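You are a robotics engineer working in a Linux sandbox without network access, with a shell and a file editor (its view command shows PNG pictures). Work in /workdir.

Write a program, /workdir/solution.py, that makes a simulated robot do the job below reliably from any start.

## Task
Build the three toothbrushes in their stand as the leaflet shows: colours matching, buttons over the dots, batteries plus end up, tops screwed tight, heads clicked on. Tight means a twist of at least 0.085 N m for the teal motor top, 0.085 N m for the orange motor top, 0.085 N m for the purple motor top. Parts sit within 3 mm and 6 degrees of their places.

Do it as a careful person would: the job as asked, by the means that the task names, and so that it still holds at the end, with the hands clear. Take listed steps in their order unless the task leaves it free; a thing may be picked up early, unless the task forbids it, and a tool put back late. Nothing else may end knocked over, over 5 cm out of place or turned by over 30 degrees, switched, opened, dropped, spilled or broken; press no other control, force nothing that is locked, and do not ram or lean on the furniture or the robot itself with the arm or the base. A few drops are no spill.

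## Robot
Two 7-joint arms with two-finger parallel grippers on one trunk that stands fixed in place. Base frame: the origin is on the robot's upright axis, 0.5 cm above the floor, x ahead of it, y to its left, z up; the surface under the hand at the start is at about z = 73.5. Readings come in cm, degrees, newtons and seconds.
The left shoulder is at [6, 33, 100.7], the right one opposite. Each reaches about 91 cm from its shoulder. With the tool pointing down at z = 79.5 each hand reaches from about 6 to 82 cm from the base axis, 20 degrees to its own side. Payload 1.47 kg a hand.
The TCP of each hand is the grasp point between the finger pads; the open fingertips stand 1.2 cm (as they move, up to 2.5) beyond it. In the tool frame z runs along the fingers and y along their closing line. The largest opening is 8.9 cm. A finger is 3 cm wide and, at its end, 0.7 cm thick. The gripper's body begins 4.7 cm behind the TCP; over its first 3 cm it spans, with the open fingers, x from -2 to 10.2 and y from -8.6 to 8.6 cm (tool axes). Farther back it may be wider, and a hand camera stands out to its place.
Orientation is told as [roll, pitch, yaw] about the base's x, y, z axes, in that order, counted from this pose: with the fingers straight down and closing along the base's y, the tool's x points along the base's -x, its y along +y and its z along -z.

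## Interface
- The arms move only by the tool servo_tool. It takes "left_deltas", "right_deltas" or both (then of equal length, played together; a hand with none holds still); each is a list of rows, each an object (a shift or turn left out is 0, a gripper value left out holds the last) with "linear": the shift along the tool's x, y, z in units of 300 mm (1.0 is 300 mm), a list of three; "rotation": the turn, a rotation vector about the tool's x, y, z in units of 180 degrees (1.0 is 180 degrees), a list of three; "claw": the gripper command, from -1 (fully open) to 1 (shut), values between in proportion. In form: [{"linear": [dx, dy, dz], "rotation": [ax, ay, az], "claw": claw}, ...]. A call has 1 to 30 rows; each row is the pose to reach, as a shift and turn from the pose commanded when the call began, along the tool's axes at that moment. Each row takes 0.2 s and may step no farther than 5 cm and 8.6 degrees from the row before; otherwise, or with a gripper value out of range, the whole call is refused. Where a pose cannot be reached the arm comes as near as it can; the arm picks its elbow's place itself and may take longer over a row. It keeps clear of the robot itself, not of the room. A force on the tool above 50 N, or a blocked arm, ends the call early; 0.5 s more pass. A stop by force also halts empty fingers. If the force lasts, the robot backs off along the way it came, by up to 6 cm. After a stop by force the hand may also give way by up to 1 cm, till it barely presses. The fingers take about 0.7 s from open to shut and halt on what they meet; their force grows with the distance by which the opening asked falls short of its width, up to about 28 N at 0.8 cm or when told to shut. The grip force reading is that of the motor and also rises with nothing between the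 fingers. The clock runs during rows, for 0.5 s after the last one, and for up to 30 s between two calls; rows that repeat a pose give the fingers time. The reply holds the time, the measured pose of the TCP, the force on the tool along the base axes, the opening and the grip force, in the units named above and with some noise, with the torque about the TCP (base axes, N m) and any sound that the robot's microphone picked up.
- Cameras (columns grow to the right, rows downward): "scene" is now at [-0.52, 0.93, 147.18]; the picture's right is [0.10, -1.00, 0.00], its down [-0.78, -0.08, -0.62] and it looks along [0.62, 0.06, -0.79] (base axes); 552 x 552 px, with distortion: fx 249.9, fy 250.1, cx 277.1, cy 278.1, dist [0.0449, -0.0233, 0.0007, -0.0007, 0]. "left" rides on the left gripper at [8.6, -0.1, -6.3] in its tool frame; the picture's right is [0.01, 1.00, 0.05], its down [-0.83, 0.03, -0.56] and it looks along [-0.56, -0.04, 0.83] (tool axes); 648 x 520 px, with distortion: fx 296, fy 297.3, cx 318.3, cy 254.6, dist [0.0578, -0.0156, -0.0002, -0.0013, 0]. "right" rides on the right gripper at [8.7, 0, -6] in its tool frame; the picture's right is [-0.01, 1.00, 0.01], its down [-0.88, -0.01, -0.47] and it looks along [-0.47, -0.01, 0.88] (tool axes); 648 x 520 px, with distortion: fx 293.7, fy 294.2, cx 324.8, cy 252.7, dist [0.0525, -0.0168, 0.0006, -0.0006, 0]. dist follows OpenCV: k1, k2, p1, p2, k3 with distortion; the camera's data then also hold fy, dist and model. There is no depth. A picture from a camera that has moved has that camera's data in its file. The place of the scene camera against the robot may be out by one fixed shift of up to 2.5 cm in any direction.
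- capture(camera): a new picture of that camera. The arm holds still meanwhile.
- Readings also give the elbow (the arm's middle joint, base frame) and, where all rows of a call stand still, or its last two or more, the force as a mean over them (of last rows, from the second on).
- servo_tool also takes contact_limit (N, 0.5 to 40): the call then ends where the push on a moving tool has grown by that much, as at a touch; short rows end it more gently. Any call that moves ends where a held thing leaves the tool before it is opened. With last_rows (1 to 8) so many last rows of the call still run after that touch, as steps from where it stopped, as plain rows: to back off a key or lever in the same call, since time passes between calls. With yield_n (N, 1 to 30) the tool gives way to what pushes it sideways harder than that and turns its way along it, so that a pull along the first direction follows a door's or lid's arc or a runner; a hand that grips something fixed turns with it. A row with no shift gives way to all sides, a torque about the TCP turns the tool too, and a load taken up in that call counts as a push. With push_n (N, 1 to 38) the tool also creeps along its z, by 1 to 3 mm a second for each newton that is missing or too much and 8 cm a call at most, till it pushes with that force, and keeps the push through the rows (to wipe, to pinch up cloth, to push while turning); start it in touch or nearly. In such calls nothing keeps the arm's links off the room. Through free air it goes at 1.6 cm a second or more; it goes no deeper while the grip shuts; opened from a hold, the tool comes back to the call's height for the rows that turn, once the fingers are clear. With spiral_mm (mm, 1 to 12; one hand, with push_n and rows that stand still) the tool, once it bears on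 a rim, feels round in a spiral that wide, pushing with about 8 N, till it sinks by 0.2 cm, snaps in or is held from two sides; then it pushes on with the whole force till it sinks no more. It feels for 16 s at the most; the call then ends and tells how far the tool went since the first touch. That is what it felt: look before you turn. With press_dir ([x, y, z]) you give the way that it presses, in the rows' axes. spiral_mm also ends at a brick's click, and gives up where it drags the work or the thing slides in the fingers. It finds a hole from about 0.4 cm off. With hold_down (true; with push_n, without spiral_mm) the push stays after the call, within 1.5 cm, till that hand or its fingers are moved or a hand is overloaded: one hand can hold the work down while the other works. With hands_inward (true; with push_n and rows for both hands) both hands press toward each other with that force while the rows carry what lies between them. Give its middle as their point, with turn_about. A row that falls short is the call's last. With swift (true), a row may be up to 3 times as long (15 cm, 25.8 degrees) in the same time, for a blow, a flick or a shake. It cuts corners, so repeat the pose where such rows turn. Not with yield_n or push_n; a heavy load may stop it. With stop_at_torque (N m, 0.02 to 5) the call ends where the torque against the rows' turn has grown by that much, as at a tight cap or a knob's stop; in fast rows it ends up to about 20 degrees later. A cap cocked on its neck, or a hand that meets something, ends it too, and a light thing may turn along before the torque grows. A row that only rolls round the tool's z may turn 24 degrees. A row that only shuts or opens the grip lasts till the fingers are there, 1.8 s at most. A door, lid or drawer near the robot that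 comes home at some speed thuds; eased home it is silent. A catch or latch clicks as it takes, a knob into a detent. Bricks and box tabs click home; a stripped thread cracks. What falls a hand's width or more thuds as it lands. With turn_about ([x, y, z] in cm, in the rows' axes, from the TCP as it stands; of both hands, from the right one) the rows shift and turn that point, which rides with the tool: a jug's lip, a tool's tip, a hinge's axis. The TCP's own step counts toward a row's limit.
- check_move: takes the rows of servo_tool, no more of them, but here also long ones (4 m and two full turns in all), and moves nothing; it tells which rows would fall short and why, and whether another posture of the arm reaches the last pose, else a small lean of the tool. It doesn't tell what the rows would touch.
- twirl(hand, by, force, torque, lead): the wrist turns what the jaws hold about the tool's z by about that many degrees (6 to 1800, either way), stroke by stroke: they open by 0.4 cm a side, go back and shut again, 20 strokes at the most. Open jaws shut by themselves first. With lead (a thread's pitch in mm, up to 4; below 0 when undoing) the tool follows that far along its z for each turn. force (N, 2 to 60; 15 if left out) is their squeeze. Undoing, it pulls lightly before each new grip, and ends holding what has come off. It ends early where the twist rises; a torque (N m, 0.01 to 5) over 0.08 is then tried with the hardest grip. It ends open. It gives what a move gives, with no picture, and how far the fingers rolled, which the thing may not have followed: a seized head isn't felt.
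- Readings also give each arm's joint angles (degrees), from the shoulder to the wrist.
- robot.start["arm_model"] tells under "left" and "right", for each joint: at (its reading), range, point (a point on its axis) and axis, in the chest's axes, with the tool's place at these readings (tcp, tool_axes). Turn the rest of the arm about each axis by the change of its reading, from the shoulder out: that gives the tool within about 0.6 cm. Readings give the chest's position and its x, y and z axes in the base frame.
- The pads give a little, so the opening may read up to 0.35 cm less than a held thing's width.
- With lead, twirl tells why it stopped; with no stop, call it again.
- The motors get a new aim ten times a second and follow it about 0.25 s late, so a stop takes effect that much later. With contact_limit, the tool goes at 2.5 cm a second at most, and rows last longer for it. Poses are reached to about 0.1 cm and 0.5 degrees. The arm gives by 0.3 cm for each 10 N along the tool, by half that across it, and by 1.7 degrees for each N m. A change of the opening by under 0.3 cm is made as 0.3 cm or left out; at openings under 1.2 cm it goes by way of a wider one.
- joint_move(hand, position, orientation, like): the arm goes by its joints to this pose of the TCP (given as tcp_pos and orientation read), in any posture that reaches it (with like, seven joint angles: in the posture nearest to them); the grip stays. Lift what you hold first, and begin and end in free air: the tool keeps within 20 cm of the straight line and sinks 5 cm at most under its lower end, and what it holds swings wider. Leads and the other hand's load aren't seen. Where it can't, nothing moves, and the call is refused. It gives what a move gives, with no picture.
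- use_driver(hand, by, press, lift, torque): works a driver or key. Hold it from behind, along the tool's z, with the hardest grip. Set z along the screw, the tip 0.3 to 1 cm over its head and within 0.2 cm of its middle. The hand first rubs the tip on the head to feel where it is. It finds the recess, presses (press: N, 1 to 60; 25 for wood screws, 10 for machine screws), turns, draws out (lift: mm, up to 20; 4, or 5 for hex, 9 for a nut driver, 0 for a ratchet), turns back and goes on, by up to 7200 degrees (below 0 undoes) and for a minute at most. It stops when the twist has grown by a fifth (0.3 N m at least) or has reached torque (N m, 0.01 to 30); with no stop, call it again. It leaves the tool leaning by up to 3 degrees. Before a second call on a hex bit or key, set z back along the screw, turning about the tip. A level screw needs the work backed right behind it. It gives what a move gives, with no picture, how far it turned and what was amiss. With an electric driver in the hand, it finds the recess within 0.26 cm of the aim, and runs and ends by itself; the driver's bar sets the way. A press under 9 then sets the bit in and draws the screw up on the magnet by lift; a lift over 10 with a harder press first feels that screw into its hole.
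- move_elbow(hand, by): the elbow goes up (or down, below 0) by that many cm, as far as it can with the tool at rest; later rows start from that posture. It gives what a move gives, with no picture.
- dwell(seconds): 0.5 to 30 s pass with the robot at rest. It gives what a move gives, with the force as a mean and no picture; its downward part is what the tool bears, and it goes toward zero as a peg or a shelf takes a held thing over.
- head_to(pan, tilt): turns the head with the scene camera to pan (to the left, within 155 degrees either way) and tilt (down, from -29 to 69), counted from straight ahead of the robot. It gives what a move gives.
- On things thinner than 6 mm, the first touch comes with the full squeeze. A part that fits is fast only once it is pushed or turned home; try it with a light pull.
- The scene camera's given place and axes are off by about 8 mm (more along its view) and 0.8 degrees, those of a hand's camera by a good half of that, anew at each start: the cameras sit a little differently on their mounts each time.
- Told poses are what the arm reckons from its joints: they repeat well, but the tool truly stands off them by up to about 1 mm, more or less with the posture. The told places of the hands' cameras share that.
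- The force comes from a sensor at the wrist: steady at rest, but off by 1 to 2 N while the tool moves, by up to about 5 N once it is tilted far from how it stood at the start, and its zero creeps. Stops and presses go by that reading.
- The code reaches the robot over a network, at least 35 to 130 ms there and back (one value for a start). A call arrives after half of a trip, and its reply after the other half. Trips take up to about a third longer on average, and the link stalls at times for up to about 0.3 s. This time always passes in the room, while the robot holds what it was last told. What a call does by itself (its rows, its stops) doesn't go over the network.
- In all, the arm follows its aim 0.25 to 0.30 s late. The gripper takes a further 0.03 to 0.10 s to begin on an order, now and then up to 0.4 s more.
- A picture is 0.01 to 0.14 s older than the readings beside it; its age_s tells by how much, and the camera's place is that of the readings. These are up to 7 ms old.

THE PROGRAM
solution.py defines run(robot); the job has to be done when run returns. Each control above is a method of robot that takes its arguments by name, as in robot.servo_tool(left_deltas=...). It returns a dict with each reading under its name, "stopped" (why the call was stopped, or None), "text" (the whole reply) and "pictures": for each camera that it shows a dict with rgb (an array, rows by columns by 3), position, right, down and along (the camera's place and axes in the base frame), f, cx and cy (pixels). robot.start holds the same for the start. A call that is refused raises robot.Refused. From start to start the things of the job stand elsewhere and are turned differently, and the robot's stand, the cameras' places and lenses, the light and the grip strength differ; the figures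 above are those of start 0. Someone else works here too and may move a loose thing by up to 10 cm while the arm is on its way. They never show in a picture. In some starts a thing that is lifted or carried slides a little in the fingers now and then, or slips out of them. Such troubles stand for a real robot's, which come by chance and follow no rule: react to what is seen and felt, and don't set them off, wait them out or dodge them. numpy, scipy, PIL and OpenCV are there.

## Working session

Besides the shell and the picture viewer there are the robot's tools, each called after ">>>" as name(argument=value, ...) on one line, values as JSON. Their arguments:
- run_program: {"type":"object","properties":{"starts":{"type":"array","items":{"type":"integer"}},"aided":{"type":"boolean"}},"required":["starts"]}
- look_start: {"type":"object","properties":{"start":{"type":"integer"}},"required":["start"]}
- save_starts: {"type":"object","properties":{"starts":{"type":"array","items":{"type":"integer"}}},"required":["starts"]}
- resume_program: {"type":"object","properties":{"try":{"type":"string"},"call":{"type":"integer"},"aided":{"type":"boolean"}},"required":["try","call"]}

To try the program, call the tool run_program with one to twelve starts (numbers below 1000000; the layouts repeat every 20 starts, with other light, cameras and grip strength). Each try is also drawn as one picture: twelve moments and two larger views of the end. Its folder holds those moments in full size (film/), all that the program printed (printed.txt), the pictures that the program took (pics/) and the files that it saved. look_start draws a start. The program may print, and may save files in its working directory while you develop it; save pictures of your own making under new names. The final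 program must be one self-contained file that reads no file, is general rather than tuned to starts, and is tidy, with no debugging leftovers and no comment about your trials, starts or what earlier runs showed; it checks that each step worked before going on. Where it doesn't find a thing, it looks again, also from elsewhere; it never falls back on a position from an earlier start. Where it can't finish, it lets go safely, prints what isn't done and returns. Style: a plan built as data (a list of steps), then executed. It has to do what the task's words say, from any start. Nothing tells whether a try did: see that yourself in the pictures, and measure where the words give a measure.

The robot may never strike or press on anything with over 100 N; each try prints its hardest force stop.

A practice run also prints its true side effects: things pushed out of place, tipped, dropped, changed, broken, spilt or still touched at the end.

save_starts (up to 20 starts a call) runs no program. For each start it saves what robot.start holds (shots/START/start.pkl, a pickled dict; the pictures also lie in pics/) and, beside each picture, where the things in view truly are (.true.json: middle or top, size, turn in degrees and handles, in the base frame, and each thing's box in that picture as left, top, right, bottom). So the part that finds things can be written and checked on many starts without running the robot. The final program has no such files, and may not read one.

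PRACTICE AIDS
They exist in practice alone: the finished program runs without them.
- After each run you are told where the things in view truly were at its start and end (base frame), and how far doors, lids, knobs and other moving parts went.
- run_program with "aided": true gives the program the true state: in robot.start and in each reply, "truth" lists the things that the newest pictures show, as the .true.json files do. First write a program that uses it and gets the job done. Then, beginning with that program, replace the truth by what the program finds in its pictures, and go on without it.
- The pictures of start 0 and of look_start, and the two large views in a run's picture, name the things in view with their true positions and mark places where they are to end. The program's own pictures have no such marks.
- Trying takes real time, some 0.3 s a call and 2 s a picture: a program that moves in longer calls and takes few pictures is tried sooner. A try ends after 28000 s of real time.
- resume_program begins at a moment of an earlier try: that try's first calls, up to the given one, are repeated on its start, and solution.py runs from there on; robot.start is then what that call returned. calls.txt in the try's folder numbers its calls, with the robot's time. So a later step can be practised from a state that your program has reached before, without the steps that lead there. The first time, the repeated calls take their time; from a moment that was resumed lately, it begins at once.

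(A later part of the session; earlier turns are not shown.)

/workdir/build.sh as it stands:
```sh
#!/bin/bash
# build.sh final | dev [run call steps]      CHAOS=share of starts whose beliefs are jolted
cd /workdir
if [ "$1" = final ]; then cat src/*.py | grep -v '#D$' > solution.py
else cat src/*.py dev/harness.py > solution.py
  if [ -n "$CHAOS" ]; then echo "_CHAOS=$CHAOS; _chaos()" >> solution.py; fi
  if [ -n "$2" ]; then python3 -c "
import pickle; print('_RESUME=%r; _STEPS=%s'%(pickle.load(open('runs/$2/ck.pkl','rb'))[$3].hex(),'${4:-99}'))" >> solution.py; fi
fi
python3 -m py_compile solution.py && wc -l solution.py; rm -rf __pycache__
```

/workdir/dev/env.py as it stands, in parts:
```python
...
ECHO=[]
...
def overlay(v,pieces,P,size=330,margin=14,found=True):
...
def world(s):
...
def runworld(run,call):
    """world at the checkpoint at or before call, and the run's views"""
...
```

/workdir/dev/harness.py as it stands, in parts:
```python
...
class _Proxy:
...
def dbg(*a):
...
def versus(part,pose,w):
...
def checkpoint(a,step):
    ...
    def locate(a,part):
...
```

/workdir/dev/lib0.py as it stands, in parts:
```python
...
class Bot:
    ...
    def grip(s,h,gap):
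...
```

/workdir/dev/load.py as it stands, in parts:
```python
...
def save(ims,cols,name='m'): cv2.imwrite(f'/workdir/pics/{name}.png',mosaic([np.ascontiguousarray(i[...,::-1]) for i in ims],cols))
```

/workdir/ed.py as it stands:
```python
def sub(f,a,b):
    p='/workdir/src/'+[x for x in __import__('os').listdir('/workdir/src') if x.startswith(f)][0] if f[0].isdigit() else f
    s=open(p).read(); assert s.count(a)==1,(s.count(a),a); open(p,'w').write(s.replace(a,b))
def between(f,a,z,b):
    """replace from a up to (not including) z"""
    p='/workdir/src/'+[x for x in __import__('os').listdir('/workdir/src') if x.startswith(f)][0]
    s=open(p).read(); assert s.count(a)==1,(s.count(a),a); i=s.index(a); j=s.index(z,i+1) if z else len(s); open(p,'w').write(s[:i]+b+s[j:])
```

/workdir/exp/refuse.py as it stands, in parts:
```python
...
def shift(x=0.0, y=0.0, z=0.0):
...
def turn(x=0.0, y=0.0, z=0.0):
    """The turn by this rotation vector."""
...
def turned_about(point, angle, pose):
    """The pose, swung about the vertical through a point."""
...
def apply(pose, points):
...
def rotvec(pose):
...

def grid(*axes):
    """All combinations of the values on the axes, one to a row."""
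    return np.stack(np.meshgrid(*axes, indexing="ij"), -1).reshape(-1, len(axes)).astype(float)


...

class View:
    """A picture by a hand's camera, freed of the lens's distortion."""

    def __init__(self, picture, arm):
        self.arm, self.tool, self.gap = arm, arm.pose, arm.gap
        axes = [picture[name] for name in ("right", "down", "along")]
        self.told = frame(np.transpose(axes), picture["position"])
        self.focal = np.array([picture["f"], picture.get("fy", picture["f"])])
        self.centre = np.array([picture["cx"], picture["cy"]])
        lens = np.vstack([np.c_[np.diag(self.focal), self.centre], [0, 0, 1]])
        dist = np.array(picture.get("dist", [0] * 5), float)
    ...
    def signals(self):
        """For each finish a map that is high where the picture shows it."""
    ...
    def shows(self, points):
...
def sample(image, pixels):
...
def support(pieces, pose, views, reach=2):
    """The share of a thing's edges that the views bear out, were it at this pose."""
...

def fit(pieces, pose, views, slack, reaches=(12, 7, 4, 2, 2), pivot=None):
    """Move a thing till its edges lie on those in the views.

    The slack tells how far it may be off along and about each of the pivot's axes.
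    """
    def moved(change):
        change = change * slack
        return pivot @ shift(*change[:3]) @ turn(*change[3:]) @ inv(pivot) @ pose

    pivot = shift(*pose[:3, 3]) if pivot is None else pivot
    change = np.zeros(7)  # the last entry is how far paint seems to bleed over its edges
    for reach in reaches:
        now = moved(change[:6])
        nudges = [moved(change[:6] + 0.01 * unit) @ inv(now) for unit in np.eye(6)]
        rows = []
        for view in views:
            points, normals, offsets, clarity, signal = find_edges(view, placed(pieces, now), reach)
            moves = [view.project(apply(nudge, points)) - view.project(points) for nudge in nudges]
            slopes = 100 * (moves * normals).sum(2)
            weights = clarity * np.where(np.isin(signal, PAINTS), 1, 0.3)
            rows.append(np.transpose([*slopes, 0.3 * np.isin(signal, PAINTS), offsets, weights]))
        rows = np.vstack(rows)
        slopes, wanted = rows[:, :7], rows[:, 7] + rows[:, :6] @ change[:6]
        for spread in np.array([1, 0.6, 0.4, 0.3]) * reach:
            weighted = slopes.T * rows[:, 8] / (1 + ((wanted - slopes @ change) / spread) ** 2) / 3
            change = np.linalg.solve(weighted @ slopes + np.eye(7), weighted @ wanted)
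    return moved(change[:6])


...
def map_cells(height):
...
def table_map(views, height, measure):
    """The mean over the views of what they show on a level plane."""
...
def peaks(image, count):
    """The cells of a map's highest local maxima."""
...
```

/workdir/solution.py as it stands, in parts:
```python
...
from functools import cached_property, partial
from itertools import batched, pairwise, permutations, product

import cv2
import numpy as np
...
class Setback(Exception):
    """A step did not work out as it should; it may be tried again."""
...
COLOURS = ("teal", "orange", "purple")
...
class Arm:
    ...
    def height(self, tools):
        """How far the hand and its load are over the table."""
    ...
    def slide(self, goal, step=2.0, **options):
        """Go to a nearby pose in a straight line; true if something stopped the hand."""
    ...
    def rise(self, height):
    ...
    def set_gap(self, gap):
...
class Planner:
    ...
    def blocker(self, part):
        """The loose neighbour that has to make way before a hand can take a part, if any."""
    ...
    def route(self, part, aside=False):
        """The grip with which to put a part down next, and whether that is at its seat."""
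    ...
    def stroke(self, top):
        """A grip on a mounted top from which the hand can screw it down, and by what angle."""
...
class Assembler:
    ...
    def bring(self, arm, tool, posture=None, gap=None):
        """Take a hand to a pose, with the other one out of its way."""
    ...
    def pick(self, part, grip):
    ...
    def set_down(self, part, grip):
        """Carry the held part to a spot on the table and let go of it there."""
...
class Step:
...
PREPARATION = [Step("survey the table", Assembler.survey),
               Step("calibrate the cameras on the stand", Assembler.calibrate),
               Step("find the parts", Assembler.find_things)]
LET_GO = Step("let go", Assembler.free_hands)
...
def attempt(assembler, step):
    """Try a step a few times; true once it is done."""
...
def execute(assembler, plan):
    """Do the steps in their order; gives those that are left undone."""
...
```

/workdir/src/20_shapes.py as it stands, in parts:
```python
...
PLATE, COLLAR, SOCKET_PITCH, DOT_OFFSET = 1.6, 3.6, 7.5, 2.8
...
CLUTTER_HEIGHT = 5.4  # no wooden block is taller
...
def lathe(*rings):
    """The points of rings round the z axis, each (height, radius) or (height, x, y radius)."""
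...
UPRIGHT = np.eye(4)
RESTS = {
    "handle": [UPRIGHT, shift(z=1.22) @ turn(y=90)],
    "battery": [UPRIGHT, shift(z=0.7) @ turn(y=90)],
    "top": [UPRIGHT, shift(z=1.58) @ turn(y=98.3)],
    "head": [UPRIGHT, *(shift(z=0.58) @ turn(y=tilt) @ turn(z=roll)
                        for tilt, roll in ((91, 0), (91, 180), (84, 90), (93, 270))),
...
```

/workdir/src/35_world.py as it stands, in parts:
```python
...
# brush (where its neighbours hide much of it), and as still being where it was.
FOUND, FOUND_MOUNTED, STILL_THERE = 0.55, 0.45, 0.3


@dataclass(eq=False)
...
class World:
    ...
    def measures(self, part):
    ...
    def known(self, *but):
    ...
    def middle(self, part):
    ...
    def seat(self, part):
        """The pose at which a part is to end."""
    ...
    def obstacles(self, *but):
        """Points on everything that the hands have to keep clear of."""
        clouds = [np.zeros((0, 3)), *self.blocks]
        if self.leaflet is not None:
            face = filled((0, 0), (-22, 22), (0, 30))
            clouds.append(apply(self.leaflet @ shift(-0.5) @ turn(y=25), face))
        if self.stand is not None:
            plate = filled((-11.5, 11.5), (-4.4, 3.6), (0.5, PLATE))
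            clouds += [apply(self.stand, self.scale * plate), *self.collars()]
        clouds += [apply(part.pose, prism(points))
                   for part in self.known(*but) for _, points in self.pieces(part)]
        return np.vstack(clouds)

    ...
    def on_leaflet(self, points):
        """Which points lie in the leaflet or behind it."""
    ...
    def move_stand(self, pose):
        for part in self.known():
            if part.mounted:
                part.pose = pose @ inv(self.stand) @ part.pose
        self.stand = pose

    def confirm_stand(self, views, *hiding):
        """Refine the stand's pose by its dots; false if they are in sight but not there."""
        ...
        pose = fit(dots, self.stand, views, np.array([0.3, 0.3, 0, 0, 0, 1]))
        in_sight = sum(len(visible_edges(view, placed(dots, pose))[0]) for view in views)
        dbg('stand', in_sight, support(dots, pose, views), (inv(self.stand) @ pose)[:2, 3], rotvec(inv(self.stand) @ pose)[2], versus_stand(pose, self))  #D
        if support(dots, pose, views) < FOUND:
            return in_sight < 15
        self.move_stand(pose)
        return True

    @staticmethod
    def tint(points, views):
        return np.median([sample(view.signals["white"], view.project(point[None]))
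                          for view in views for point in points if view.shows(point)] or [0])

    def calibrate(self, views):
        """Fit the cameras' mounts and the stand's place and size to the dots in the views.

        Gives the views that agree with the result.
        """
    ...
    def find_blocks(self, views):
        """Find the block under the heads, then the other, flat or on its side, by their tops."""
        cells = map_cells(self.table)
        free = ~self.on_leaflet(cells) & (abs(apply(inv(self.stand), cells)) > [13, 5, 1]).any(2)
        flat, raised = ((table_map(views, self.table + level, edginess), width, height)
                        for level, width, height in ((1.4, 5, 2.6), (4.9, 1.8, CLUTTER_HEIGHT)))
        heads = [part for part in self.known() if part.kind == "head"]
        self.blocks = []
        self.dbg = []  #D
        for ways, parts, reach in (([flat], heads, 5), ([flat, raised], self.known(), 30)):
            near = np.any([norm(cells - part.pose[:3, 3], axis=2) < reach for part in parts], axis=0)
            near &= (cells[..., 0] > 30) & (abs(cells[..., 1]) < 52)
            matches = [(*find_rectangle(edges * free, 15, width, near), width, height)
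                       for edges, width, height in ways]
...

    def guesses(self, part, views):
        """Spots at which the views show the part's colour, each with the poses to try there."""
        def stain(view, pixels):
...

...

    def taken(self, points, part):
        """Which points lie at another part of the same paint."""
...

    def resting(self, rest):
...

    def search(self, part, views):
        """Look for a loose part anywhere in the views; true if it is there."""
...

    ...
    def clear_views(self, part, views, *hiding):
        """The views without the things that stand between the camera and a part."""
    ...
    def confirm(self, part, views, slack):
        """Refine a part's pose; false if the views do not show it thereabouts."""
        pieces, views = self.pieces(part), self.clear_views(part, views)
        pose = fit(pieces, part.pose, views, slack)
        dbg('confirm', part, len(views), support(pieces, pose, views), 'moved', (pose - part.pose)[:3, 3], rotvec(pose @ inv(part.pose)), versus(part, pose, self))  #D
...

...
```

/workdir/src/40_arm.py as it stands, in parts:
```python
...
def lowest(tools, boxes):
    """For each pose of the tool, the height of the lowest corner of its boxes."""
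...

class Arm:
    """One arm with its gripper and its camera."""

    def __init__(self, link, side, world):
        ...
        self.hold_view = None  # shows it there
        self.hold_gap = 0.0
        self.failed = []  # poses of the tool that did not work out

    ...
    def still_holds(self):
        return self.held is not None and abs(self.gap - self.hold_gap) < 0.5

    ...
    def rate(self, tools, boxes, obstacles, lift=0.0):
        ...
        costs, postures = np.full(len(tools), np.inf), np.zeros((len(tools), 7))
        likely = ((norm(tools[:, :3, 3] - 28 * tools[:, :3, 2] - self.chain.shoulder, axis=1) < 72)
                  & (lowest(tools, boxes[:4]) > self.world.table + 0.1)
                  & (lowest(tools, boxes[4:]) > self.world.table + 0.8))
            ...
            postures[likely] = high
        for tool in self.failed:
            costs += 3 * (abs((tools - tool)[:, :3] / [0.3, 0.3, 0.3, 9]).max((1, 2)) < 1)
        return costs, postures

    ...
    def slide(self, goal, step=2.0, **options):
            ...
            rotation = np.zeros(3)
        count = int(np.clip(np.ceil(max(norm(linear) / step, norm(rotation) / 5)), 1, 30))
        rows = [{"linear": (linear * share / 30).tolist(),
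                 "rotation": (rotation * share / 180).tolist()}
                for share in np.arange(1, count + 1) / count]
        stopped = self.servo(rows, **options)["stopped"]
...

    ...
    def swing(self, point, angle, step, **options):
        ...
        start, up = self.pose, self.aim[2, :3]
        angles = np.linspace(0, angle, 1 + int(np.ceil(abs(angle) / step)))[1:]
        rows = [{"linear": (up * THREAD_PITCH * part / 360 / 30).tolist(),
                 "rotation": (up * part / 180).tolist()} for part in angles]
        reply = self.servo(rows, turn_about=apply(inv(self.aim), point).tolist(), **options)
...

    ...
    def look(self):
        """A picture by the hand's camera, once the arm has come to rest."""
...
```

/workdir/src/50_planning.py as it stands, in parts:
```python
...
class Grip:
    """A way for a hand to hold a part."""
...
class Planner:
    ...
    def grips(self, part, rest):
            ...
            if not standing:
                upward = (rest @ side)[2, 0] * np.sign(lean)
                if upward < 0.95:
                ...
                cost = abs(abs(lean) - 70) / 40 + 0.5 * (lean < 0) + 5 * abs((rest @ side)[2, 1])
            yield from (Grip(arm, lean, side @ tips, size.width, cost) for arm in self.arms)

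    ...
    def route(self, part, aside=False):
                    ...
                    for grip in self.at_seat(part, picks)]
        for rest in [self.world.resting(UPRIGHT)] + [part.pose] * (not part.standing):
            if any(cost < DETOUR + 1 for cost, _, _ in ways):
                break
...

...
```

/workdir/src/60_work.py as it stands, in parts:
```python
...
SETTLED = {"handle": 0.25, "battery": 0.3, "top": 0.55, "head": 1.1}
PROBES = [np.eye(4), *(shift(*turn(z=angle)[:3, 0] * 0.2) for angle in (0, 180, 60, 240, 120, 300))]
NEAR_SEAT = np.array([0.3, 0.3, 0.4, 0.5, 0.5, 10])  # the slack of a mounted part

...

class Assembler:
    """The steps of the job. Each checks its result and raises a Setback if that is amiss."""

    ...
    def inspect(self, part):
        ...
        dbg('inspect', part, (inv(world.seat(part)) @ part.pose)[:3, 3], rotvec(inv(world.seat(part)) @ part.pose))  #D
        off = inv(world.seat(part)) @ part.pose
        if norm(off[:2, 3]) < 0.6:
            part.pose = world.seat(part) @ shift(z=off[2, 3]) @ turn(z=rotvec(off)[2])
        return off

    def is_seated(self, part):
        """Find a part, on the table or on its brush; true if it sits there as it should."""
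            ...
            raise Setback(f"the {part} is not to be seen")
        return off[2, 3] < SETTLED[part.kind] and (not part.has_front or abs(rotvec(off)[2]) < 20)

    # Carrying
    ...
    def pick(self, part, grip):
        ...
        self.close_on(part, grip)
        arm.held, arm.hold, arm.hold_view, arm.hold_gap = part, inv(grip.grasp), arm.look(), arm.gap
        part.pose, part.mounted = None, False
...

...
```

```bash
cd /workdir && cp -r src /tmp/src_025 && python3 - <<'E'
from ed import *
# row counts
sub('40','''class Arm:
    """One arm''','''def shares(steps):
    """How much of a move each row has done, for a move of about so many steps."""
    count = int(np.clip(np.ceil(steps), 1, 30))
    return np.arange(1, count + 1) / count


class Arm:
    """One arm''')
sub('40','''        count = int(np.clip(np.ceil(max(norm(linear) / step, norm(rotation) / 5)), 1, 30))
''','')
sub('40','''for share in np.arange(1, count + 1) / count]''','''for share in shares(max(norm(linear) / step, norm(rotation) / 5))]''')
sub('40','''        angles = np.linspace(0, angle, 1 + int(np.ceil(abs(angle) / step)))[1:]
''','')
sub('40','''for part in angles]''','''for part in angle * shares(abs(angle) / step)]''')
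# holding
sub('40','''        self.hold_gap = 0.0
''','')
sub('40','''abs(self.gap - self.hold_gap) < 0.5''','''self.gap > 0.2''')
sub('60','''arm.held, arm.hold, arm.hold_view, arm.hold_gap = part, inv(grip.grasp), arm.look(), arm.gap''','''arm.held, arm.hold, arm.hold_view = part, inv(grip.grasp), arm.look()''')
# trunk
sub('40','''        likely = ((norm(tools[:, :3, 3] - 28 * tools[:, :3, 2] - self.chain.shoulder, axis=1) < 72)
''','''        wrists = tools[:, :3, 3] - 28 * tools[:, :3, 2]
        likely = ((norm(wrists - self.chain.shoulder, axis=1) < 72)
''')
sub('40','''        for tool in self.failed:
''','''        costs += np.maximum(20 - wrists[:, 0], 0) / 2  # near the trunk
        for tool in self.failed:
''')
# probes
sub('60','''PROBES = [np.eye(4), *(shift(*turn(z=angle)[:3, 0] * 0.2) for angle in (0, 180, 60, 240, 120, 300))]
''','''PROBES = [shift(*turn(z=137.5 * k)[:3, 0] * np.sqrt(k) / 10) for k in range(12)]  # round a seat
''')
E
./dg 025_start117 0 2000 220 | grep -n "NUDGE" | head -20; ./dg 025_start118 440 470 250
```

```text
90:[336 544s] NUDGE teal top [ 0.05 -0.06  0.82] [-0.1, -0.9, 8.9]
164:[695 1127s] NUDGE teal head [0.08 0.07 1.45] [-0.5, 1.3, 9.9]
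167:[701 1135s] NUDGE teal head [-0.01  0.03  1.45] [-0.7, 1.4, 9.8]
170:[707 1143s] NUDGE teal head [0.05 0.02 1.44] [0.0, 1.5, 9.7]
173:[713 1151s] NUDGE teal head [ 0.01 -0.01  1.44] [-0.5, 1.6, 10.2]
176:[719 1159s] NUDGE teal head [ 0.03 -0.    1.45] [-0.2, 1.8, 10.2]
179:[725 1167s] NUDGE teal head [-0.03 -0.04  1.47] [-0.1, 1.2, 10.2]
182:[731 1175s] NUDGE teal head [0.03 0.1  1.43] [-0.7, 1.6, 10.8]
[443 685s] confirm teal top 2 0.95 moved [ 0.02 -0.02 -0.01] [-0.    0.    0.53] ERR[ 0.02 -0.05 -0.05] tilt 98.3/99
[443 685s] route teal top [(3.7, 'right', 65, True, array([ 54.73, -14.28]))]
[448 696s] there teal top False 0.91 ERR[ 0.02 -0.05 -0.05] tilt 98.3/99
[450 700s] gap teal top 2.56 2.65 28.40 [-0.6, 0.2, 0.9]
[452 702s] gripped ERR[ 0.01 -0.01  0.04] tilt 98.3/99
[459 712s] SETBACK the teal top slipped out of the fingers
```

```bash
cd /workdir && python3 - <<'E'
from ed import *
between('35','    def guesses(self, part, views):','    def taken(', '''    def guesses(self, part, views, level):
        """Spots at which the views show the part's colour, each with the poses to try there."""
        def stain(view, pixels):
            signal = view.signals[part.paint]
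            background = max(np.median(signal[::8, ::8]) + 0.04, 0)
            return np.maximum(sample(signal, pixels) - background, 0)

        for rest in RESTS[part.kind]:
            rest = shift(z=level) @ self.resting(rest)
            centre = apply(rest, [0, 0, self.measures(part).painted])
            cells, votes = map_cells(centre[2]), table_map(views, centre[2], stain)
            votes = cv2.GaussianBlur(votes, (0, 0), 2) - cv2.GaussianBlur(votes, (0, 0), 8)
            votes *= ~self.on_leaflet(cells) & ~self.taken(cells, part)
            yaws = [0] if abs(rest[2, 2]) > 0.9 and part.kind != "head" else range(0, 360, 30)
            for spot in cells[peaks(votes, 10 if len(yaws) == 1 else 5)]:
                yield spot, [turned_about(spot, yaw, shift(*spot - centre) @ rest) for yaw in yaws]

''')
between('35','    def search(self, part, views):','    @staticmethod\n    def slack', '''    def match(self, part, pose, views, slack, reaches):
        """Fit a part to the views, from this pose on: (support, pose)."""
        pieces = self.pieces(part)
        pivot = pose @ shift(z=self.measures(part).length / 2) if slack is ASKEW else None
        pose = fit(pieces, pose, views, slack, reaches, pivot)
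        return support(pieces, pose, views) - 0.1 * (slack is ASKEW), pose

    def sightings(self, part, views, level, slack):
        """The part's matches at all likely spots, were it to rest this high over the table."""
        pieces, half = self.pieces(part), self.measures(part).length / 2
        for spot, poses in self.guesses(part, views, level):
            around = spot + grid((-1, 1), (-1, 1), [0])
            near = sorted((view for view in views if view.shows(around).all()),
                          key=lambda view: norm(view.place - spot))[:4]
            if near:
                for pose in sorted(poses, key=lambda pose: -support(pieces, pose, near, 7))[:2]:
                    score, pose = self.match(part, pose, near, slack, (12, 8, 5, 3, 2))
                    if not self.taken(apply(pose, [0, 0, half]), part):
                        yield score, pose

    def search(self, part, views):
        """Look for a loose part on the table, or else on the things there; true if it is found."""
        part.pose, part.facing_known = None, False
        for level, slack in ((0, self.slack(part, 1)), (0.7, ASKEW), (1.5, ASKEW)):
            score, pose = max(self.sightings(part, views, level, slack), key=first,
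                              default=(0, None))
            dbg('search', part, level, len(views), score, score and versus(part, pose, self))  #D
            if score > FOUND:
                part.pose = pose
                return True
        return False

''')
between('35','''        pieces, views = self.pieces(part), self.clear_views(part, views)
        pose = fit(pieces, part.pose''','        part.pose = pose\n        return True\n\n    def find_front','''        views = self.clear_views(part, views)
        matches = [self.match(part, part.pose, views, way, REACHES) for way in (slack, ASKEW)]
        score, pose = max(matches, key=first)
        dbg('confirm', part, len(views), matches[0][0], matches[1][0], 'ASKEW' * bool(score > matches[0][0]), 'moved', (pose - part.pose)[:3, 3], rotvec(pose @ inv(part.pose)), versus(part, pose, self))  #D
        if score < (FOUND_MOUNTED if part.mounted else FOUND):
            return False
''')
sub('35','''STILL_THERE = 0.55, 0.45, 0.3
''','''STILL_THERE = 0.55, 0.45, 0.3
ASKEW = np.array([1, 1, 1, 15, 15, 0])  # the slack of a part that leans, in its own axes
''')
sub('30','''def fit(pieces, pose, views, slack, reaches=(12, 7, 4, 2, 2), pivot=None):''','''def fit(pieces, pose, views, slack, reaches=REACHES, pivot=None):''')
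sub('30','''vision

class View''','''vision

REACHES = (12, 7, 4, 2, 2)  # how many pixels away the rounds of a fit look for edges


class View''')
sub('10','''def grid(*axes):''','''def first(entry):
    return entry[0]


def grid(*axes):''')
# peg block
between('35','        flat, raised = (','        self.dbg = []  #D','''        low, high = (table_map(views, self.table + level, edginess) for level in (1.4, 4.9))
        pegged, plain = [(low, 5, 1.1)], [(low, 5, 2.6), (high, 1.8, CLUTTER_HEIGHT)]
        heads = [part for part in self.known() if part.kind == "head"]
        self.blocks = [apply(head.pose, lathe((0.7, 0.2), (1.4, 0.2))[::8]) for head in heads]
''')
sub('35','(([flat], heads, 5), ([flat, raised], self.known(), 30))','((pegged, heads, 5), (plain, self.known(), 30))')
sub('35','(0.5, PLATE))','(0.5, PLATE - 0.1))')
# grips
between('50','                upward = (rest @ side)[2, 0]','            yield from (Grip(arm','''                upward, rolled = (rest @ side)[2, :2] * np.sign(lean)
                if upward < 0.75 or abs(rolled) > 0.3:
                    continue
                raised = apply(rest @ side, [0, 0, height])[2] - size.width / 2 - self.world.table
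                floor = self.world.table + 0.25 + raised * (raised > 0.3)
                short = floor - lowest(rest @ side @ tips, pads)[0]
                tips = shift(np.sign(lean) * short / upward) @ tips
                cost = abs(abs(lean) - 70) / 40 + 0.5 * (lean < 0) + 8 * abs(rolled)
''')
sub('50','''        for rest in [self.world.resting(UPRIGHT)] + [part.pose] * (not part.standing):
''','''        lying = max(RESTS[part.kind], key=lambda rest: rest[2, :3] @ part.pose[2, :3])
        for rest in map(self.world.resting, [UPRIGHT] + [lying] * (not part.standing)):
''')
# inspect
between('60','''        off = inv(world.seat(part)) @ part.pose
        if norm(off[:2, 3])''','    def is_seated','''        off = inv(world.seat(part)) @ part.pose
        if in_line(off):
            part.pose = world.seat(part) @ shift(z=off[2, 3]) @ turn(z=rotvec(off)[2])
        return off if off[2, 3] > -0.6 else None

''')
sub('60','''        return off[2, 3] < SETTLED[part.kind] and (not part.has_front or abs(rotvec(off)[2]) < 20)
''','''        facing = not part.has_front or abs(rotvec(off)[2]) < 20
        return in_line(off) and facing and off[2, 3] < SETTLED[part.kind]
''')
sub('60','''class Assembler:''','''def in_line(off):
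    """Whether a part that is this far off its seat stands on the brush's axis."""
    return norm(off[:2, 3]) < 0.8 and norm(rotvec(off)[:2]) < 8


class Assembler:''')
E
grep -n "lambda [a-z]*: [a-z]*\[0\]\|first" src/*.py; grep -n "dbg2\|self.dbg" src/*.py dev/harness.py
```

```text
src/10_geometry.py:50:def first(entry):
src/35_world.py:142:            for first, last in product(spots[order[0]], spots[order[2]]):
src/35_world.py:143:                if abs(norm(last - first) / (2 * SOCKET_PITCH) - 1) < 0.13:
src/35_world.py:145:                             for colour, spot in zip(order, (first, (first + last) / 2, last))]
src/35_world.py:146:                    rows.append((np.prod(votes), order, first, last))
src/35_world.py:147:        votes, order, first, last = max(rows, key=lambda row: row[0], default=[0] * 4)
src/35_world.py:150:        pose = shift(*(first + last) / 2) @ turn(z=heading(last - first))
src/35_world.py:233:            _, pose, width, height = max(matches, key=lambda match: match[0] + match[3] / 30)
src/35_world.py:287:            score, pose = max(self.sightings(part, views, level, slack), key=first,
src/35_world.py:328:        score, pose = max(matches, key=first)
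src/40_arm.py:96:    """The gripper as boxes (low and high corner) in the tool's frame; the pads come first."""
src/50_planning.py:110:        """Poses at which to set a part down so that it rests like this, the best first."""
src/50_planning.py:144:            firsts, seconds = (self.at(part, cheapest(grips, 4), poses) for grips in (picks, onward))
src/50_planning.py:148:                         for grip in firsts if grip.pose is pose]
src/50_planning.py:151:        dbg('route', part, [(round(c, 1), g.arm.side, g.lean, f, g.pose[:2, 3]) for c, g, f in [min(ways, key=lambda way: way[0])]])  #D
src/50_planning.py:152:        return min(ways, key=lambda way: way[0])[1:]
src/50_planning.py:176:        for (arm, lean, index), first in ring.items():
src/50_planning.py:177:            last, worst = first, first.cost
src/50_planning.py:183:                strokes.append((worst + 12 / count, first, 15 * count))
src/50_planning.py:186:        return min(strokes, key=lambda stroke: stroke[0])[1:]
src/90_run.py:34:    """The steps for all brushes, the farthest first so that no hand reaches over a taller one."""
src/35_world.py:226:        self.dbg = []  #D
src/35_world.py:232:            self.dbg += [m[0] for m in matches]  #D
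dev/harness.py:58:    d=dict(a.world.__dict__); d['parts']={k:dict(p.__dict__) for k,p in a.world.parts.items()}; d.pop('dbg2',0)
```

```bash
cd /workdir && python3 - <<'E'
from ed import *
sub('10','''def first(entry):
    return entry[0]


''','')
sub('00','''from itertools import batched, pairwise, permutations, product
''','''from itertools import batched, pairwise, permutations, product
from operator import itemgetter
''')
sub('35','''            score, pose = max(self.sightings(part, views, level, slack), key=first,
                              default=(0, None))''','''            sightings = self.sightings(part, views, level, slack)
            score, pose = max(sightings, key=itemgetter(0), default=(0, None))''')
sub('35','key=first)','key=itemgetter(0))')
sub('35','key=lambda row: row[0]','key=itemgetter(0)')
sub('50','return min(ways, key=lambda way: way[0])','return min(ways, key=itemgetter(0))')
sub('50','key=lambda stroke: stroke[0]','key=itemgetter(0)')
sub('35','''        self.dbg = []  #D
''','')
sub('35','''            self.dbg += [m[0] for m in matches]  #D
''','')
E
cat >> dev/harness.py <<'E'

def _fumble(a,part,arm,r,share):
    """let the held part fall, somewhere between its place and the stand"""
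    d=(a.world.stand-arm.pose)[:3,3]*[1,1,0]; d=d*min(share,8/norm(d)) if share<1 else d*0
    up=max(0,10-arm.height(arm.pose))*(norm(d)>.5)
    if up: arm.rise(up)
    if norm(d)>.5: arm.slide(shift(*d)@arm.aim)
    arm.set_gap(arm.gap+.8); arm.link('dwell',seconds=.5); arm.set_gap(0); dbg('FUMBLE',part,d)
def _droptest():
    def test(a,part):
        r=np.random.default_rng(len(_LOG))
        if not getattr(part,'_dropped',0):
            a.locate(part)
            if a.planner.blocker(part): return
            g,_=a.planner.route(part); a.pick(part,g.before); part._dropped=1
            if part.kind!='head' and r.random()<.5:
                a.bring(g.arm,shift(0,2.5,0)@g.hover); _fumble(a,part,g.arm,r,1)
            else: _fumble(a,part,g.arm,r,r.choice([0,0,r.uniform(0,.15),r.uniform(0,.5)]))
            raise Setback('fumbled')
        for _ in range(4):
            if not a.locate(part): raise Setback('not found')
            if part.standing: dbg('RECOVERED',part); return
            b=a.planner.blocker(part); load=b if b and a.locate(b) else part
            g,_=a.planner.route(load,aside=True); a.pick(load,g.before); a.set_down(load,g)
        raise Setback('not standing')
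    def _r(robot):
        a=Assembler(robot); execute(a,PREPARATION); r=np.random.default_rng(len(_LOG))
        for k,c in [('head',c) for c in COLOURS]+[(k,r.choice(COLOURS)) for k in('top','battery','handle')]:
            st=Step(f'drop {c} {k}',test,(a.world.parts[k,c],)); checkpoint(a,st)
            if not attempt(a,st): dbg('GIVEN UP',c,k); attempt(a,LET_GO)
    globals().update(_run=_r,print=lambda *a:None)
E
sed -i 's|  if \[ -n "$CHAOS" \]|  if [ -n "$DROP" ]; then echo "_droptest()" >> solution.py; fi\n&|' build.sh; DROP=1 ./build.sh dev; tail -3 solution.py; cat dev/plantest.py | head -30
```

```text
1945 solution.py
            if not attempt(a,st): dbg('GIVEN UP',c,k); attempt(a,LET_GO)
    globals().update(_run=_r,print=lambda *a:None)
_droptest()
import sys,time; sys.path.insert(0,'/workdir/dev')
from env import *
ALL=pickle.load(open('/workdir/dev/layouts.pkl','rb'))
class R: Refused=Exception
for s in map(int,sys.argv[1:]):
    r=R(); r.start=ALL[s][0]; A=Assembler(r); w=A.world
    d,m=pickle.load(open(f'/tmp/w{s}.pkl','rb')); F=d.pop('parts'); w.__dict__.update(d)
    for k,p in w.parts.items():
        p.pose=F[k]; p.facing_known=True
        if k[0]=='handle': p.pose=tpose([t for t in ALL[s][1] if t['name']==k[1]+' toothbrush handle'][0])
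    pts=w.obstacles(); w.extent=cv2.convexHull(np.float32(pts[pts[:,2]<w.table+2,:2]))
    o=[]; t0=time.time()
    for kind in SHAPES:
        o.append('|'+kind[:3])
        for c in sorted(COLOURS,key=lambda c:-w.socket(c)[0,3]):
            p=w.parts[kind,c]; x=''
            try:
                for i in range(4):
                    q=A.planner.blocker(p) or p; g,seated=A.planner.route(q,q is not p); x+=f'[{q}]'*(q is not p); x+=f'{g.arm.side[0].upper()}{g.lean}'+(f'({g.cost:.0f})' if g.cost>3 else '')+'>'*(not seated)
                    q.pose,q.mounted=g.pose,seated
                    if seated: break
                if kind=='top':
                    g,sw=A.planner.stroke(p)
                    if g.lean or sw<150: x+=f'~{g.lean}/{sw}'
                    if not A.planner.vantage(w.middle(w.parts['handle',c]),heading(-w.stand[:,1])): x+='NOVIEW'
            except Setback as e: x+=f'FAIL!!!({e})'; p.pose,p.mounted=w.seat(p),True
            o.append(x)
    print(s,*o,round(time.time()-t0),flush=True)
```

```bash
cd /workdir && ./dg 025_start118 459 530 200; ./py - <<'E'
from env import *
import time
ECHO.append(1); np.set_printoptions(precision=2,suppress=True)
w,V=runworld('025_start118',460); print([k for k in V if 460<k<520])
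p=w.parts['top','teal']; ks=[k for k in V if 460<k<520]
t=time.time(); print(w.search(p,[V[k] for k in ks[2:14]]),time.time()-t)
p.pose,p.mounted=w.seat(p),True; vs=[V[k] for k in ks[-2:]]
print(w.confirm(p,vs,NEAR_SEAT)); print(w.confirm(p,vs,NEAR_SEAT)); print([t for t in vs[0].truth if t['name']=='teal motor top'],w.middle(p))
save([overlay(v,w.pieces(p),p.pose,margin=50) for v in vs],2)
E
```

```text
[459 712s] SETBACK the teal top slipped out of the fingers
[518 779s] confirm teal top 2 0.44 moved [ 0.27 -0.14  0.94] [0.05 0.03 0.16] ERR[-0.92  0.41  0.34] tilt 0.1/29
[518 779s] SETBACK the teal top is not to be seen
[468, 471, 476, 479, 482, 485, 488, 491, 496, 499, 502, 505, 508, 511, 515, 518]
search teal brush's top 0 12 0.37279530649036224 
search teal brush's top 0.7 12 0.305522024713359 
search teal brush's top 1.5 12 0.3120553114091751 
False 2.431222438812256
confirm teal brush's top 2 0.447812162119335 0.32142930194163977  moved [ 0.26 -0.12  0.92] [ 0.06  0.03 -0.67] 
False
confirm teal brush's top 2 0.447812162119335 0.32142930194163977  moved [ 0.26 -0.12  0.92] [ 0.06  0.03 -0.67] 
False
[{'name': 'teal motor top', 'centre': [55.9, -14.8, 86.3], 'size': [2.7, 2.7, 5.7], 'yaw': 177.0, 'tilt': 29, 'foot_top_z': [83.0, 89.6]}] [ 54.73 -14.28  85.71]
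```

View /workdir/pics/m.png

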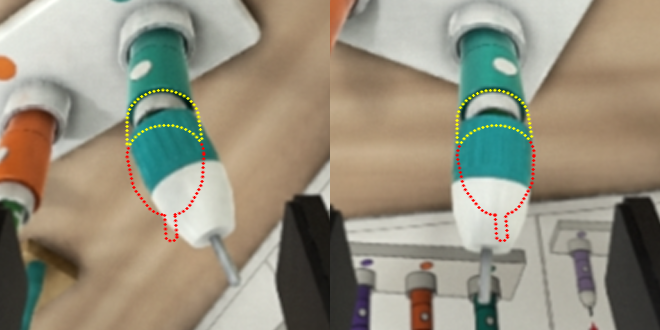

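```bash
cd /workdir && ./py - <<'E'
from env import *
import time
np.set_printoptions(precision=2,suppress=True)
w,V=runworld('025_start118',460)
p=w.parts['top','teal']
for ks in([515,518],[572,575]):
  p.pose,p.mounted=w.seat(p),True; vs=w.clear_views(p,[V[k] for k in ks])
  s0,P0=w.match(p,p.pose,vs,NEAR_SEAT,REACHES)
  for st in(p.pose,P0):
    for R in(REACHES,(24,)+REACHES,(24,18,12)+REACHES,(12,12,12)+REACHES):
        t=time.time(); s,P=w.match(p,st,vs,ASKEW,R); print(R,round(s,2),apply(P,[0,0,2.85]),rotvec(inv(p.pose)@P),round(time.time()-t,2))
  for x,y in grid((-20,0,20),(-20,0,20)):
    s,P=w.match(p,P0@turn(x,y),vs,ASKEW,REACHES); print(x,y,round(s,2),apply(P,[0,0,2.85]),rotvec(inv(p.pose)@P))
E
```

```text
(12, 7, 4, 2, 2) 0.32 [ 55.07 -14.    86.63] [ 4.04 -9.79  0.  ] 0.01
(24, 12, 7, 4, 2, 2) 0.23 [ 54.43 -13.7   85.78] [36.16 -3.59  0.  ] 0.01
(24, 18, 12, 12, 7, 4, 2, 2) 0.22 [ 54.57 -13.74  85.55] [36.94 -3.65  0.  ] 0.02
(12, 12, 12, 12, 7, 4, 2, 2) 0.8 [ 55.85 -14.73  86.27] [-27.41  -6.55   0.  ] 0.02
(12, 7, 4, 2, 2) 0.79 [ 55.85 -14.73  86.27] [-27.39  -6.74  -0.65] 0.01
(24, 12, 7, 4, 2, 2) 0.79 [ 55.85 -14.73  86.27] [-27.34  -6.73  -0.65] 0.02
(24, 18, 12, 12, 7, 4, 2, 2) 0.8 [ 55.85 -14.73  86.27] [-27.45  -6.69  -0.65] 0.02
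(12, 12, 12, 12, 7, 4, 2, 2) 0.79 [ 55.85 -14.73  86.27] [-27.4   -6.73  -0.65] 0.02
-20.0 -20.0 0.8 [ 55.85 -14.74  86.26] [-27.4   -7.59  -4.12]
-20.0 0.0 0.79 [ 55.85 -14.74  86.26] [-27.69  -6.39   0.51]
-20.0 20.0 0.8 [ 55.86 -14.74  86.25] [-27.85  -5.14   5.25]
0.0 -20.0 0.8 [ 55.85 -14.73  86.26] [-27.1   -7.82  -5.41]
0.0 0.0 0.79 [ 55.85 -14.73  86.27] [-27.39  -6.74  -0.65]
0.0 20.0 0.8 [ 55.86 -14.74  86.26] [-27.68  -5.35   4.22]
20.0 -20.0 0.3 [ 54.48 -13.22  86.17] [ 33.01 -18.75   1.95]
20.0 0.0 0.29 [ 53.97 -14.24  86.42] [25.81 12.58  1.57]
20.0 20.0 0.26 [ 53.75 -14.26  86.2 ] [31.09 18.35 -2.9 ]
(12, 7, 4, 2, 2) 0.33 [ 55.07 -14.01  86.63] [ 4.52 -8.95  0.  ] 0.01
(24, 12, 7, 4, 2, 2) 0.18 [ 54.54 -13.75  85.59] [37.72 -4.37  0.  ] 0.01
(24, 18, 12, 12, 7, 4, 2, 2) 0.18 [ 54.44 -13.98  85.58] [36.72  3.53  0.  ] 0.02
(12, 12, 12, 12, 7, 4, 2, 2) 0.8 [ 55.9  -14.74  86.24] [-27.32  -6.61  -0.  ] 0.02
(12, 7, 4, 2, 2) 0.8 [ 55.9  -14.74  86.24] [-27.28  -6.56   0.19] 0.01
(24, 12, 7, 4, 2, 2) 0.8 [ 55.9  -14.74  86.24] [-27.4   -6.59   0.19] 0.01
(24, 18, 12, 12, 7, 4, 2, 2) 0.8 [ 55.9  -14.74  86.24] [-27.36  -6.57   0.19] 0.02
(12, 12, 12, 12, 7, 4, 2, 2) 0.8 [ 55.9  -14.74  86.23] [-27.31  -6.55   0.19] 0.02
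-20.0 -20.0 0.79 [ 55.9  -14.74  86.24] [-27.32  -7.56  -3.32]
-20.0 0.0 0.79 [ 55.9  -14.74  86.23] [-27.61  -6.38   1.32]
-20.0 20.0 0.8 [ 55.9  -14.74  86.23] [-27.85  -5.17   6.07]
0.0 -20.0 0.8 [ 55.9  -14.74  86.24] [-27.    -7.81  -4.56]
0.0 0.0 0.8 [ 55.9  -14.74  86.24] [-27.28  -6.56   0.19]
0.0 20.0 0.8 [ 55.9  -14.74  86.23] [-27.71  -5.38   5.07]
20.0 -20.0 0.3 [ 54.49 -13.17  86.16] [ 33.81 -20.84   2.48]
20.0 0.0 0.31 [ 54.08 -14.3   86.5 ] [21.76 12.96  2.45]
20.0 20.0 0.26 [ 53.73 -14.28  86.26] [30.76 20.61 -1.67]
```

```bash
cd /workdir && python3 - <<'E'
from ed import *
between('35','    def match(self','    def sightings','''    def match(self, part, pose, views, slack):
        """Fit a part to the views, from this pose on: (score, pose)."""
        pieces, askew = self.pieces(part), slack is ASKEW
        if askew:
            for reaches in ((12, 12, 12), REACHES):
                pivot = pose @ shift(z=self.measures(part).length / 2)
                pose = fit(pieces, pose, views, slack, reaches, pivot)
        else:
            pose = fit(pieces, pose, views, slack)
        return support(pieces, pose, views) - 0.1 * askew, pose

''')
sub('35',', slack, (12, 8, 5, 3, 2))',', slack)')
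sub('35','''        matches = [self.match(part, part.pose, views, way, REACHES) for way in (slack, ASKEW)]
''','''        matches = [self.match(part, part.pose, views, slack)]
        matches += [self.match(part, pose, views, ASKEW) for pose in (part.pose, matches[0][1])]
''')
sub('35','matches[1][0], ','max(m[0] for m in matches[1:]), ')
E
DROP=1 ./build.sh dev; cd dev; timeout 550 python3 plantest.py 6 5 18 1 2 & cd /workdir/dev; timeout 550 python3 plantest.py 0 3 4 7 8; wait
```

```text
1950 solution.py
0 |han R0 L0 L0 |bat L0 L0 L0 |top R65 L75~0/120 R98~0/120 |hea R0 R0 R15 16
6 |han L0 L0 L0 |bat L0 L0 R0 |top L75 L85~0/120 R85~0/120 |hea R0 R0 R0 24
3 |han L0 L0 L0 |bat L15 L0 L0 |top R65 R65~0/120 R65~0/120 |hea R0 R0 R0 17
5 |han L0 R0 L0 |bat R0 R0 R0 |top R-75 L75~0/120 R-75~0/120 |hea R0 R0 R0 23
4 |han R0 L0 R0 |bat L0 L0 L0 |top R65 L-45~0/120 R75~0/120 |hea R0 R0 R0 18
7 |han L0 R0 R0 |bat L0 L0 L0 |top R85 L65~0/120 R85~0/120 |hea R15>L0 R0 R-15 20
18 |han R0 R0 R0 |bat L0 R0 R0 |top R85(3)>L65 R-65~0/120 R75~0/120 |hea R0 R0 R0 25
1 |han L0 L0 R0 |bat L0 L0 L0 |top L65 R65~0/120 R75~0/120 |hea L0 R0>L0 L0 21
8 |han R0 R0 R0 |bat R0 R0 L0 |top R65 R65~0/120 R110>L65~0/120 |hea R0 R0 R0 25
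2 |han R0 R0 L0 |bat R15 R0 R0 |top R65 L85~0/120 R85~0/120 |hea R0 R0 R0 19
```

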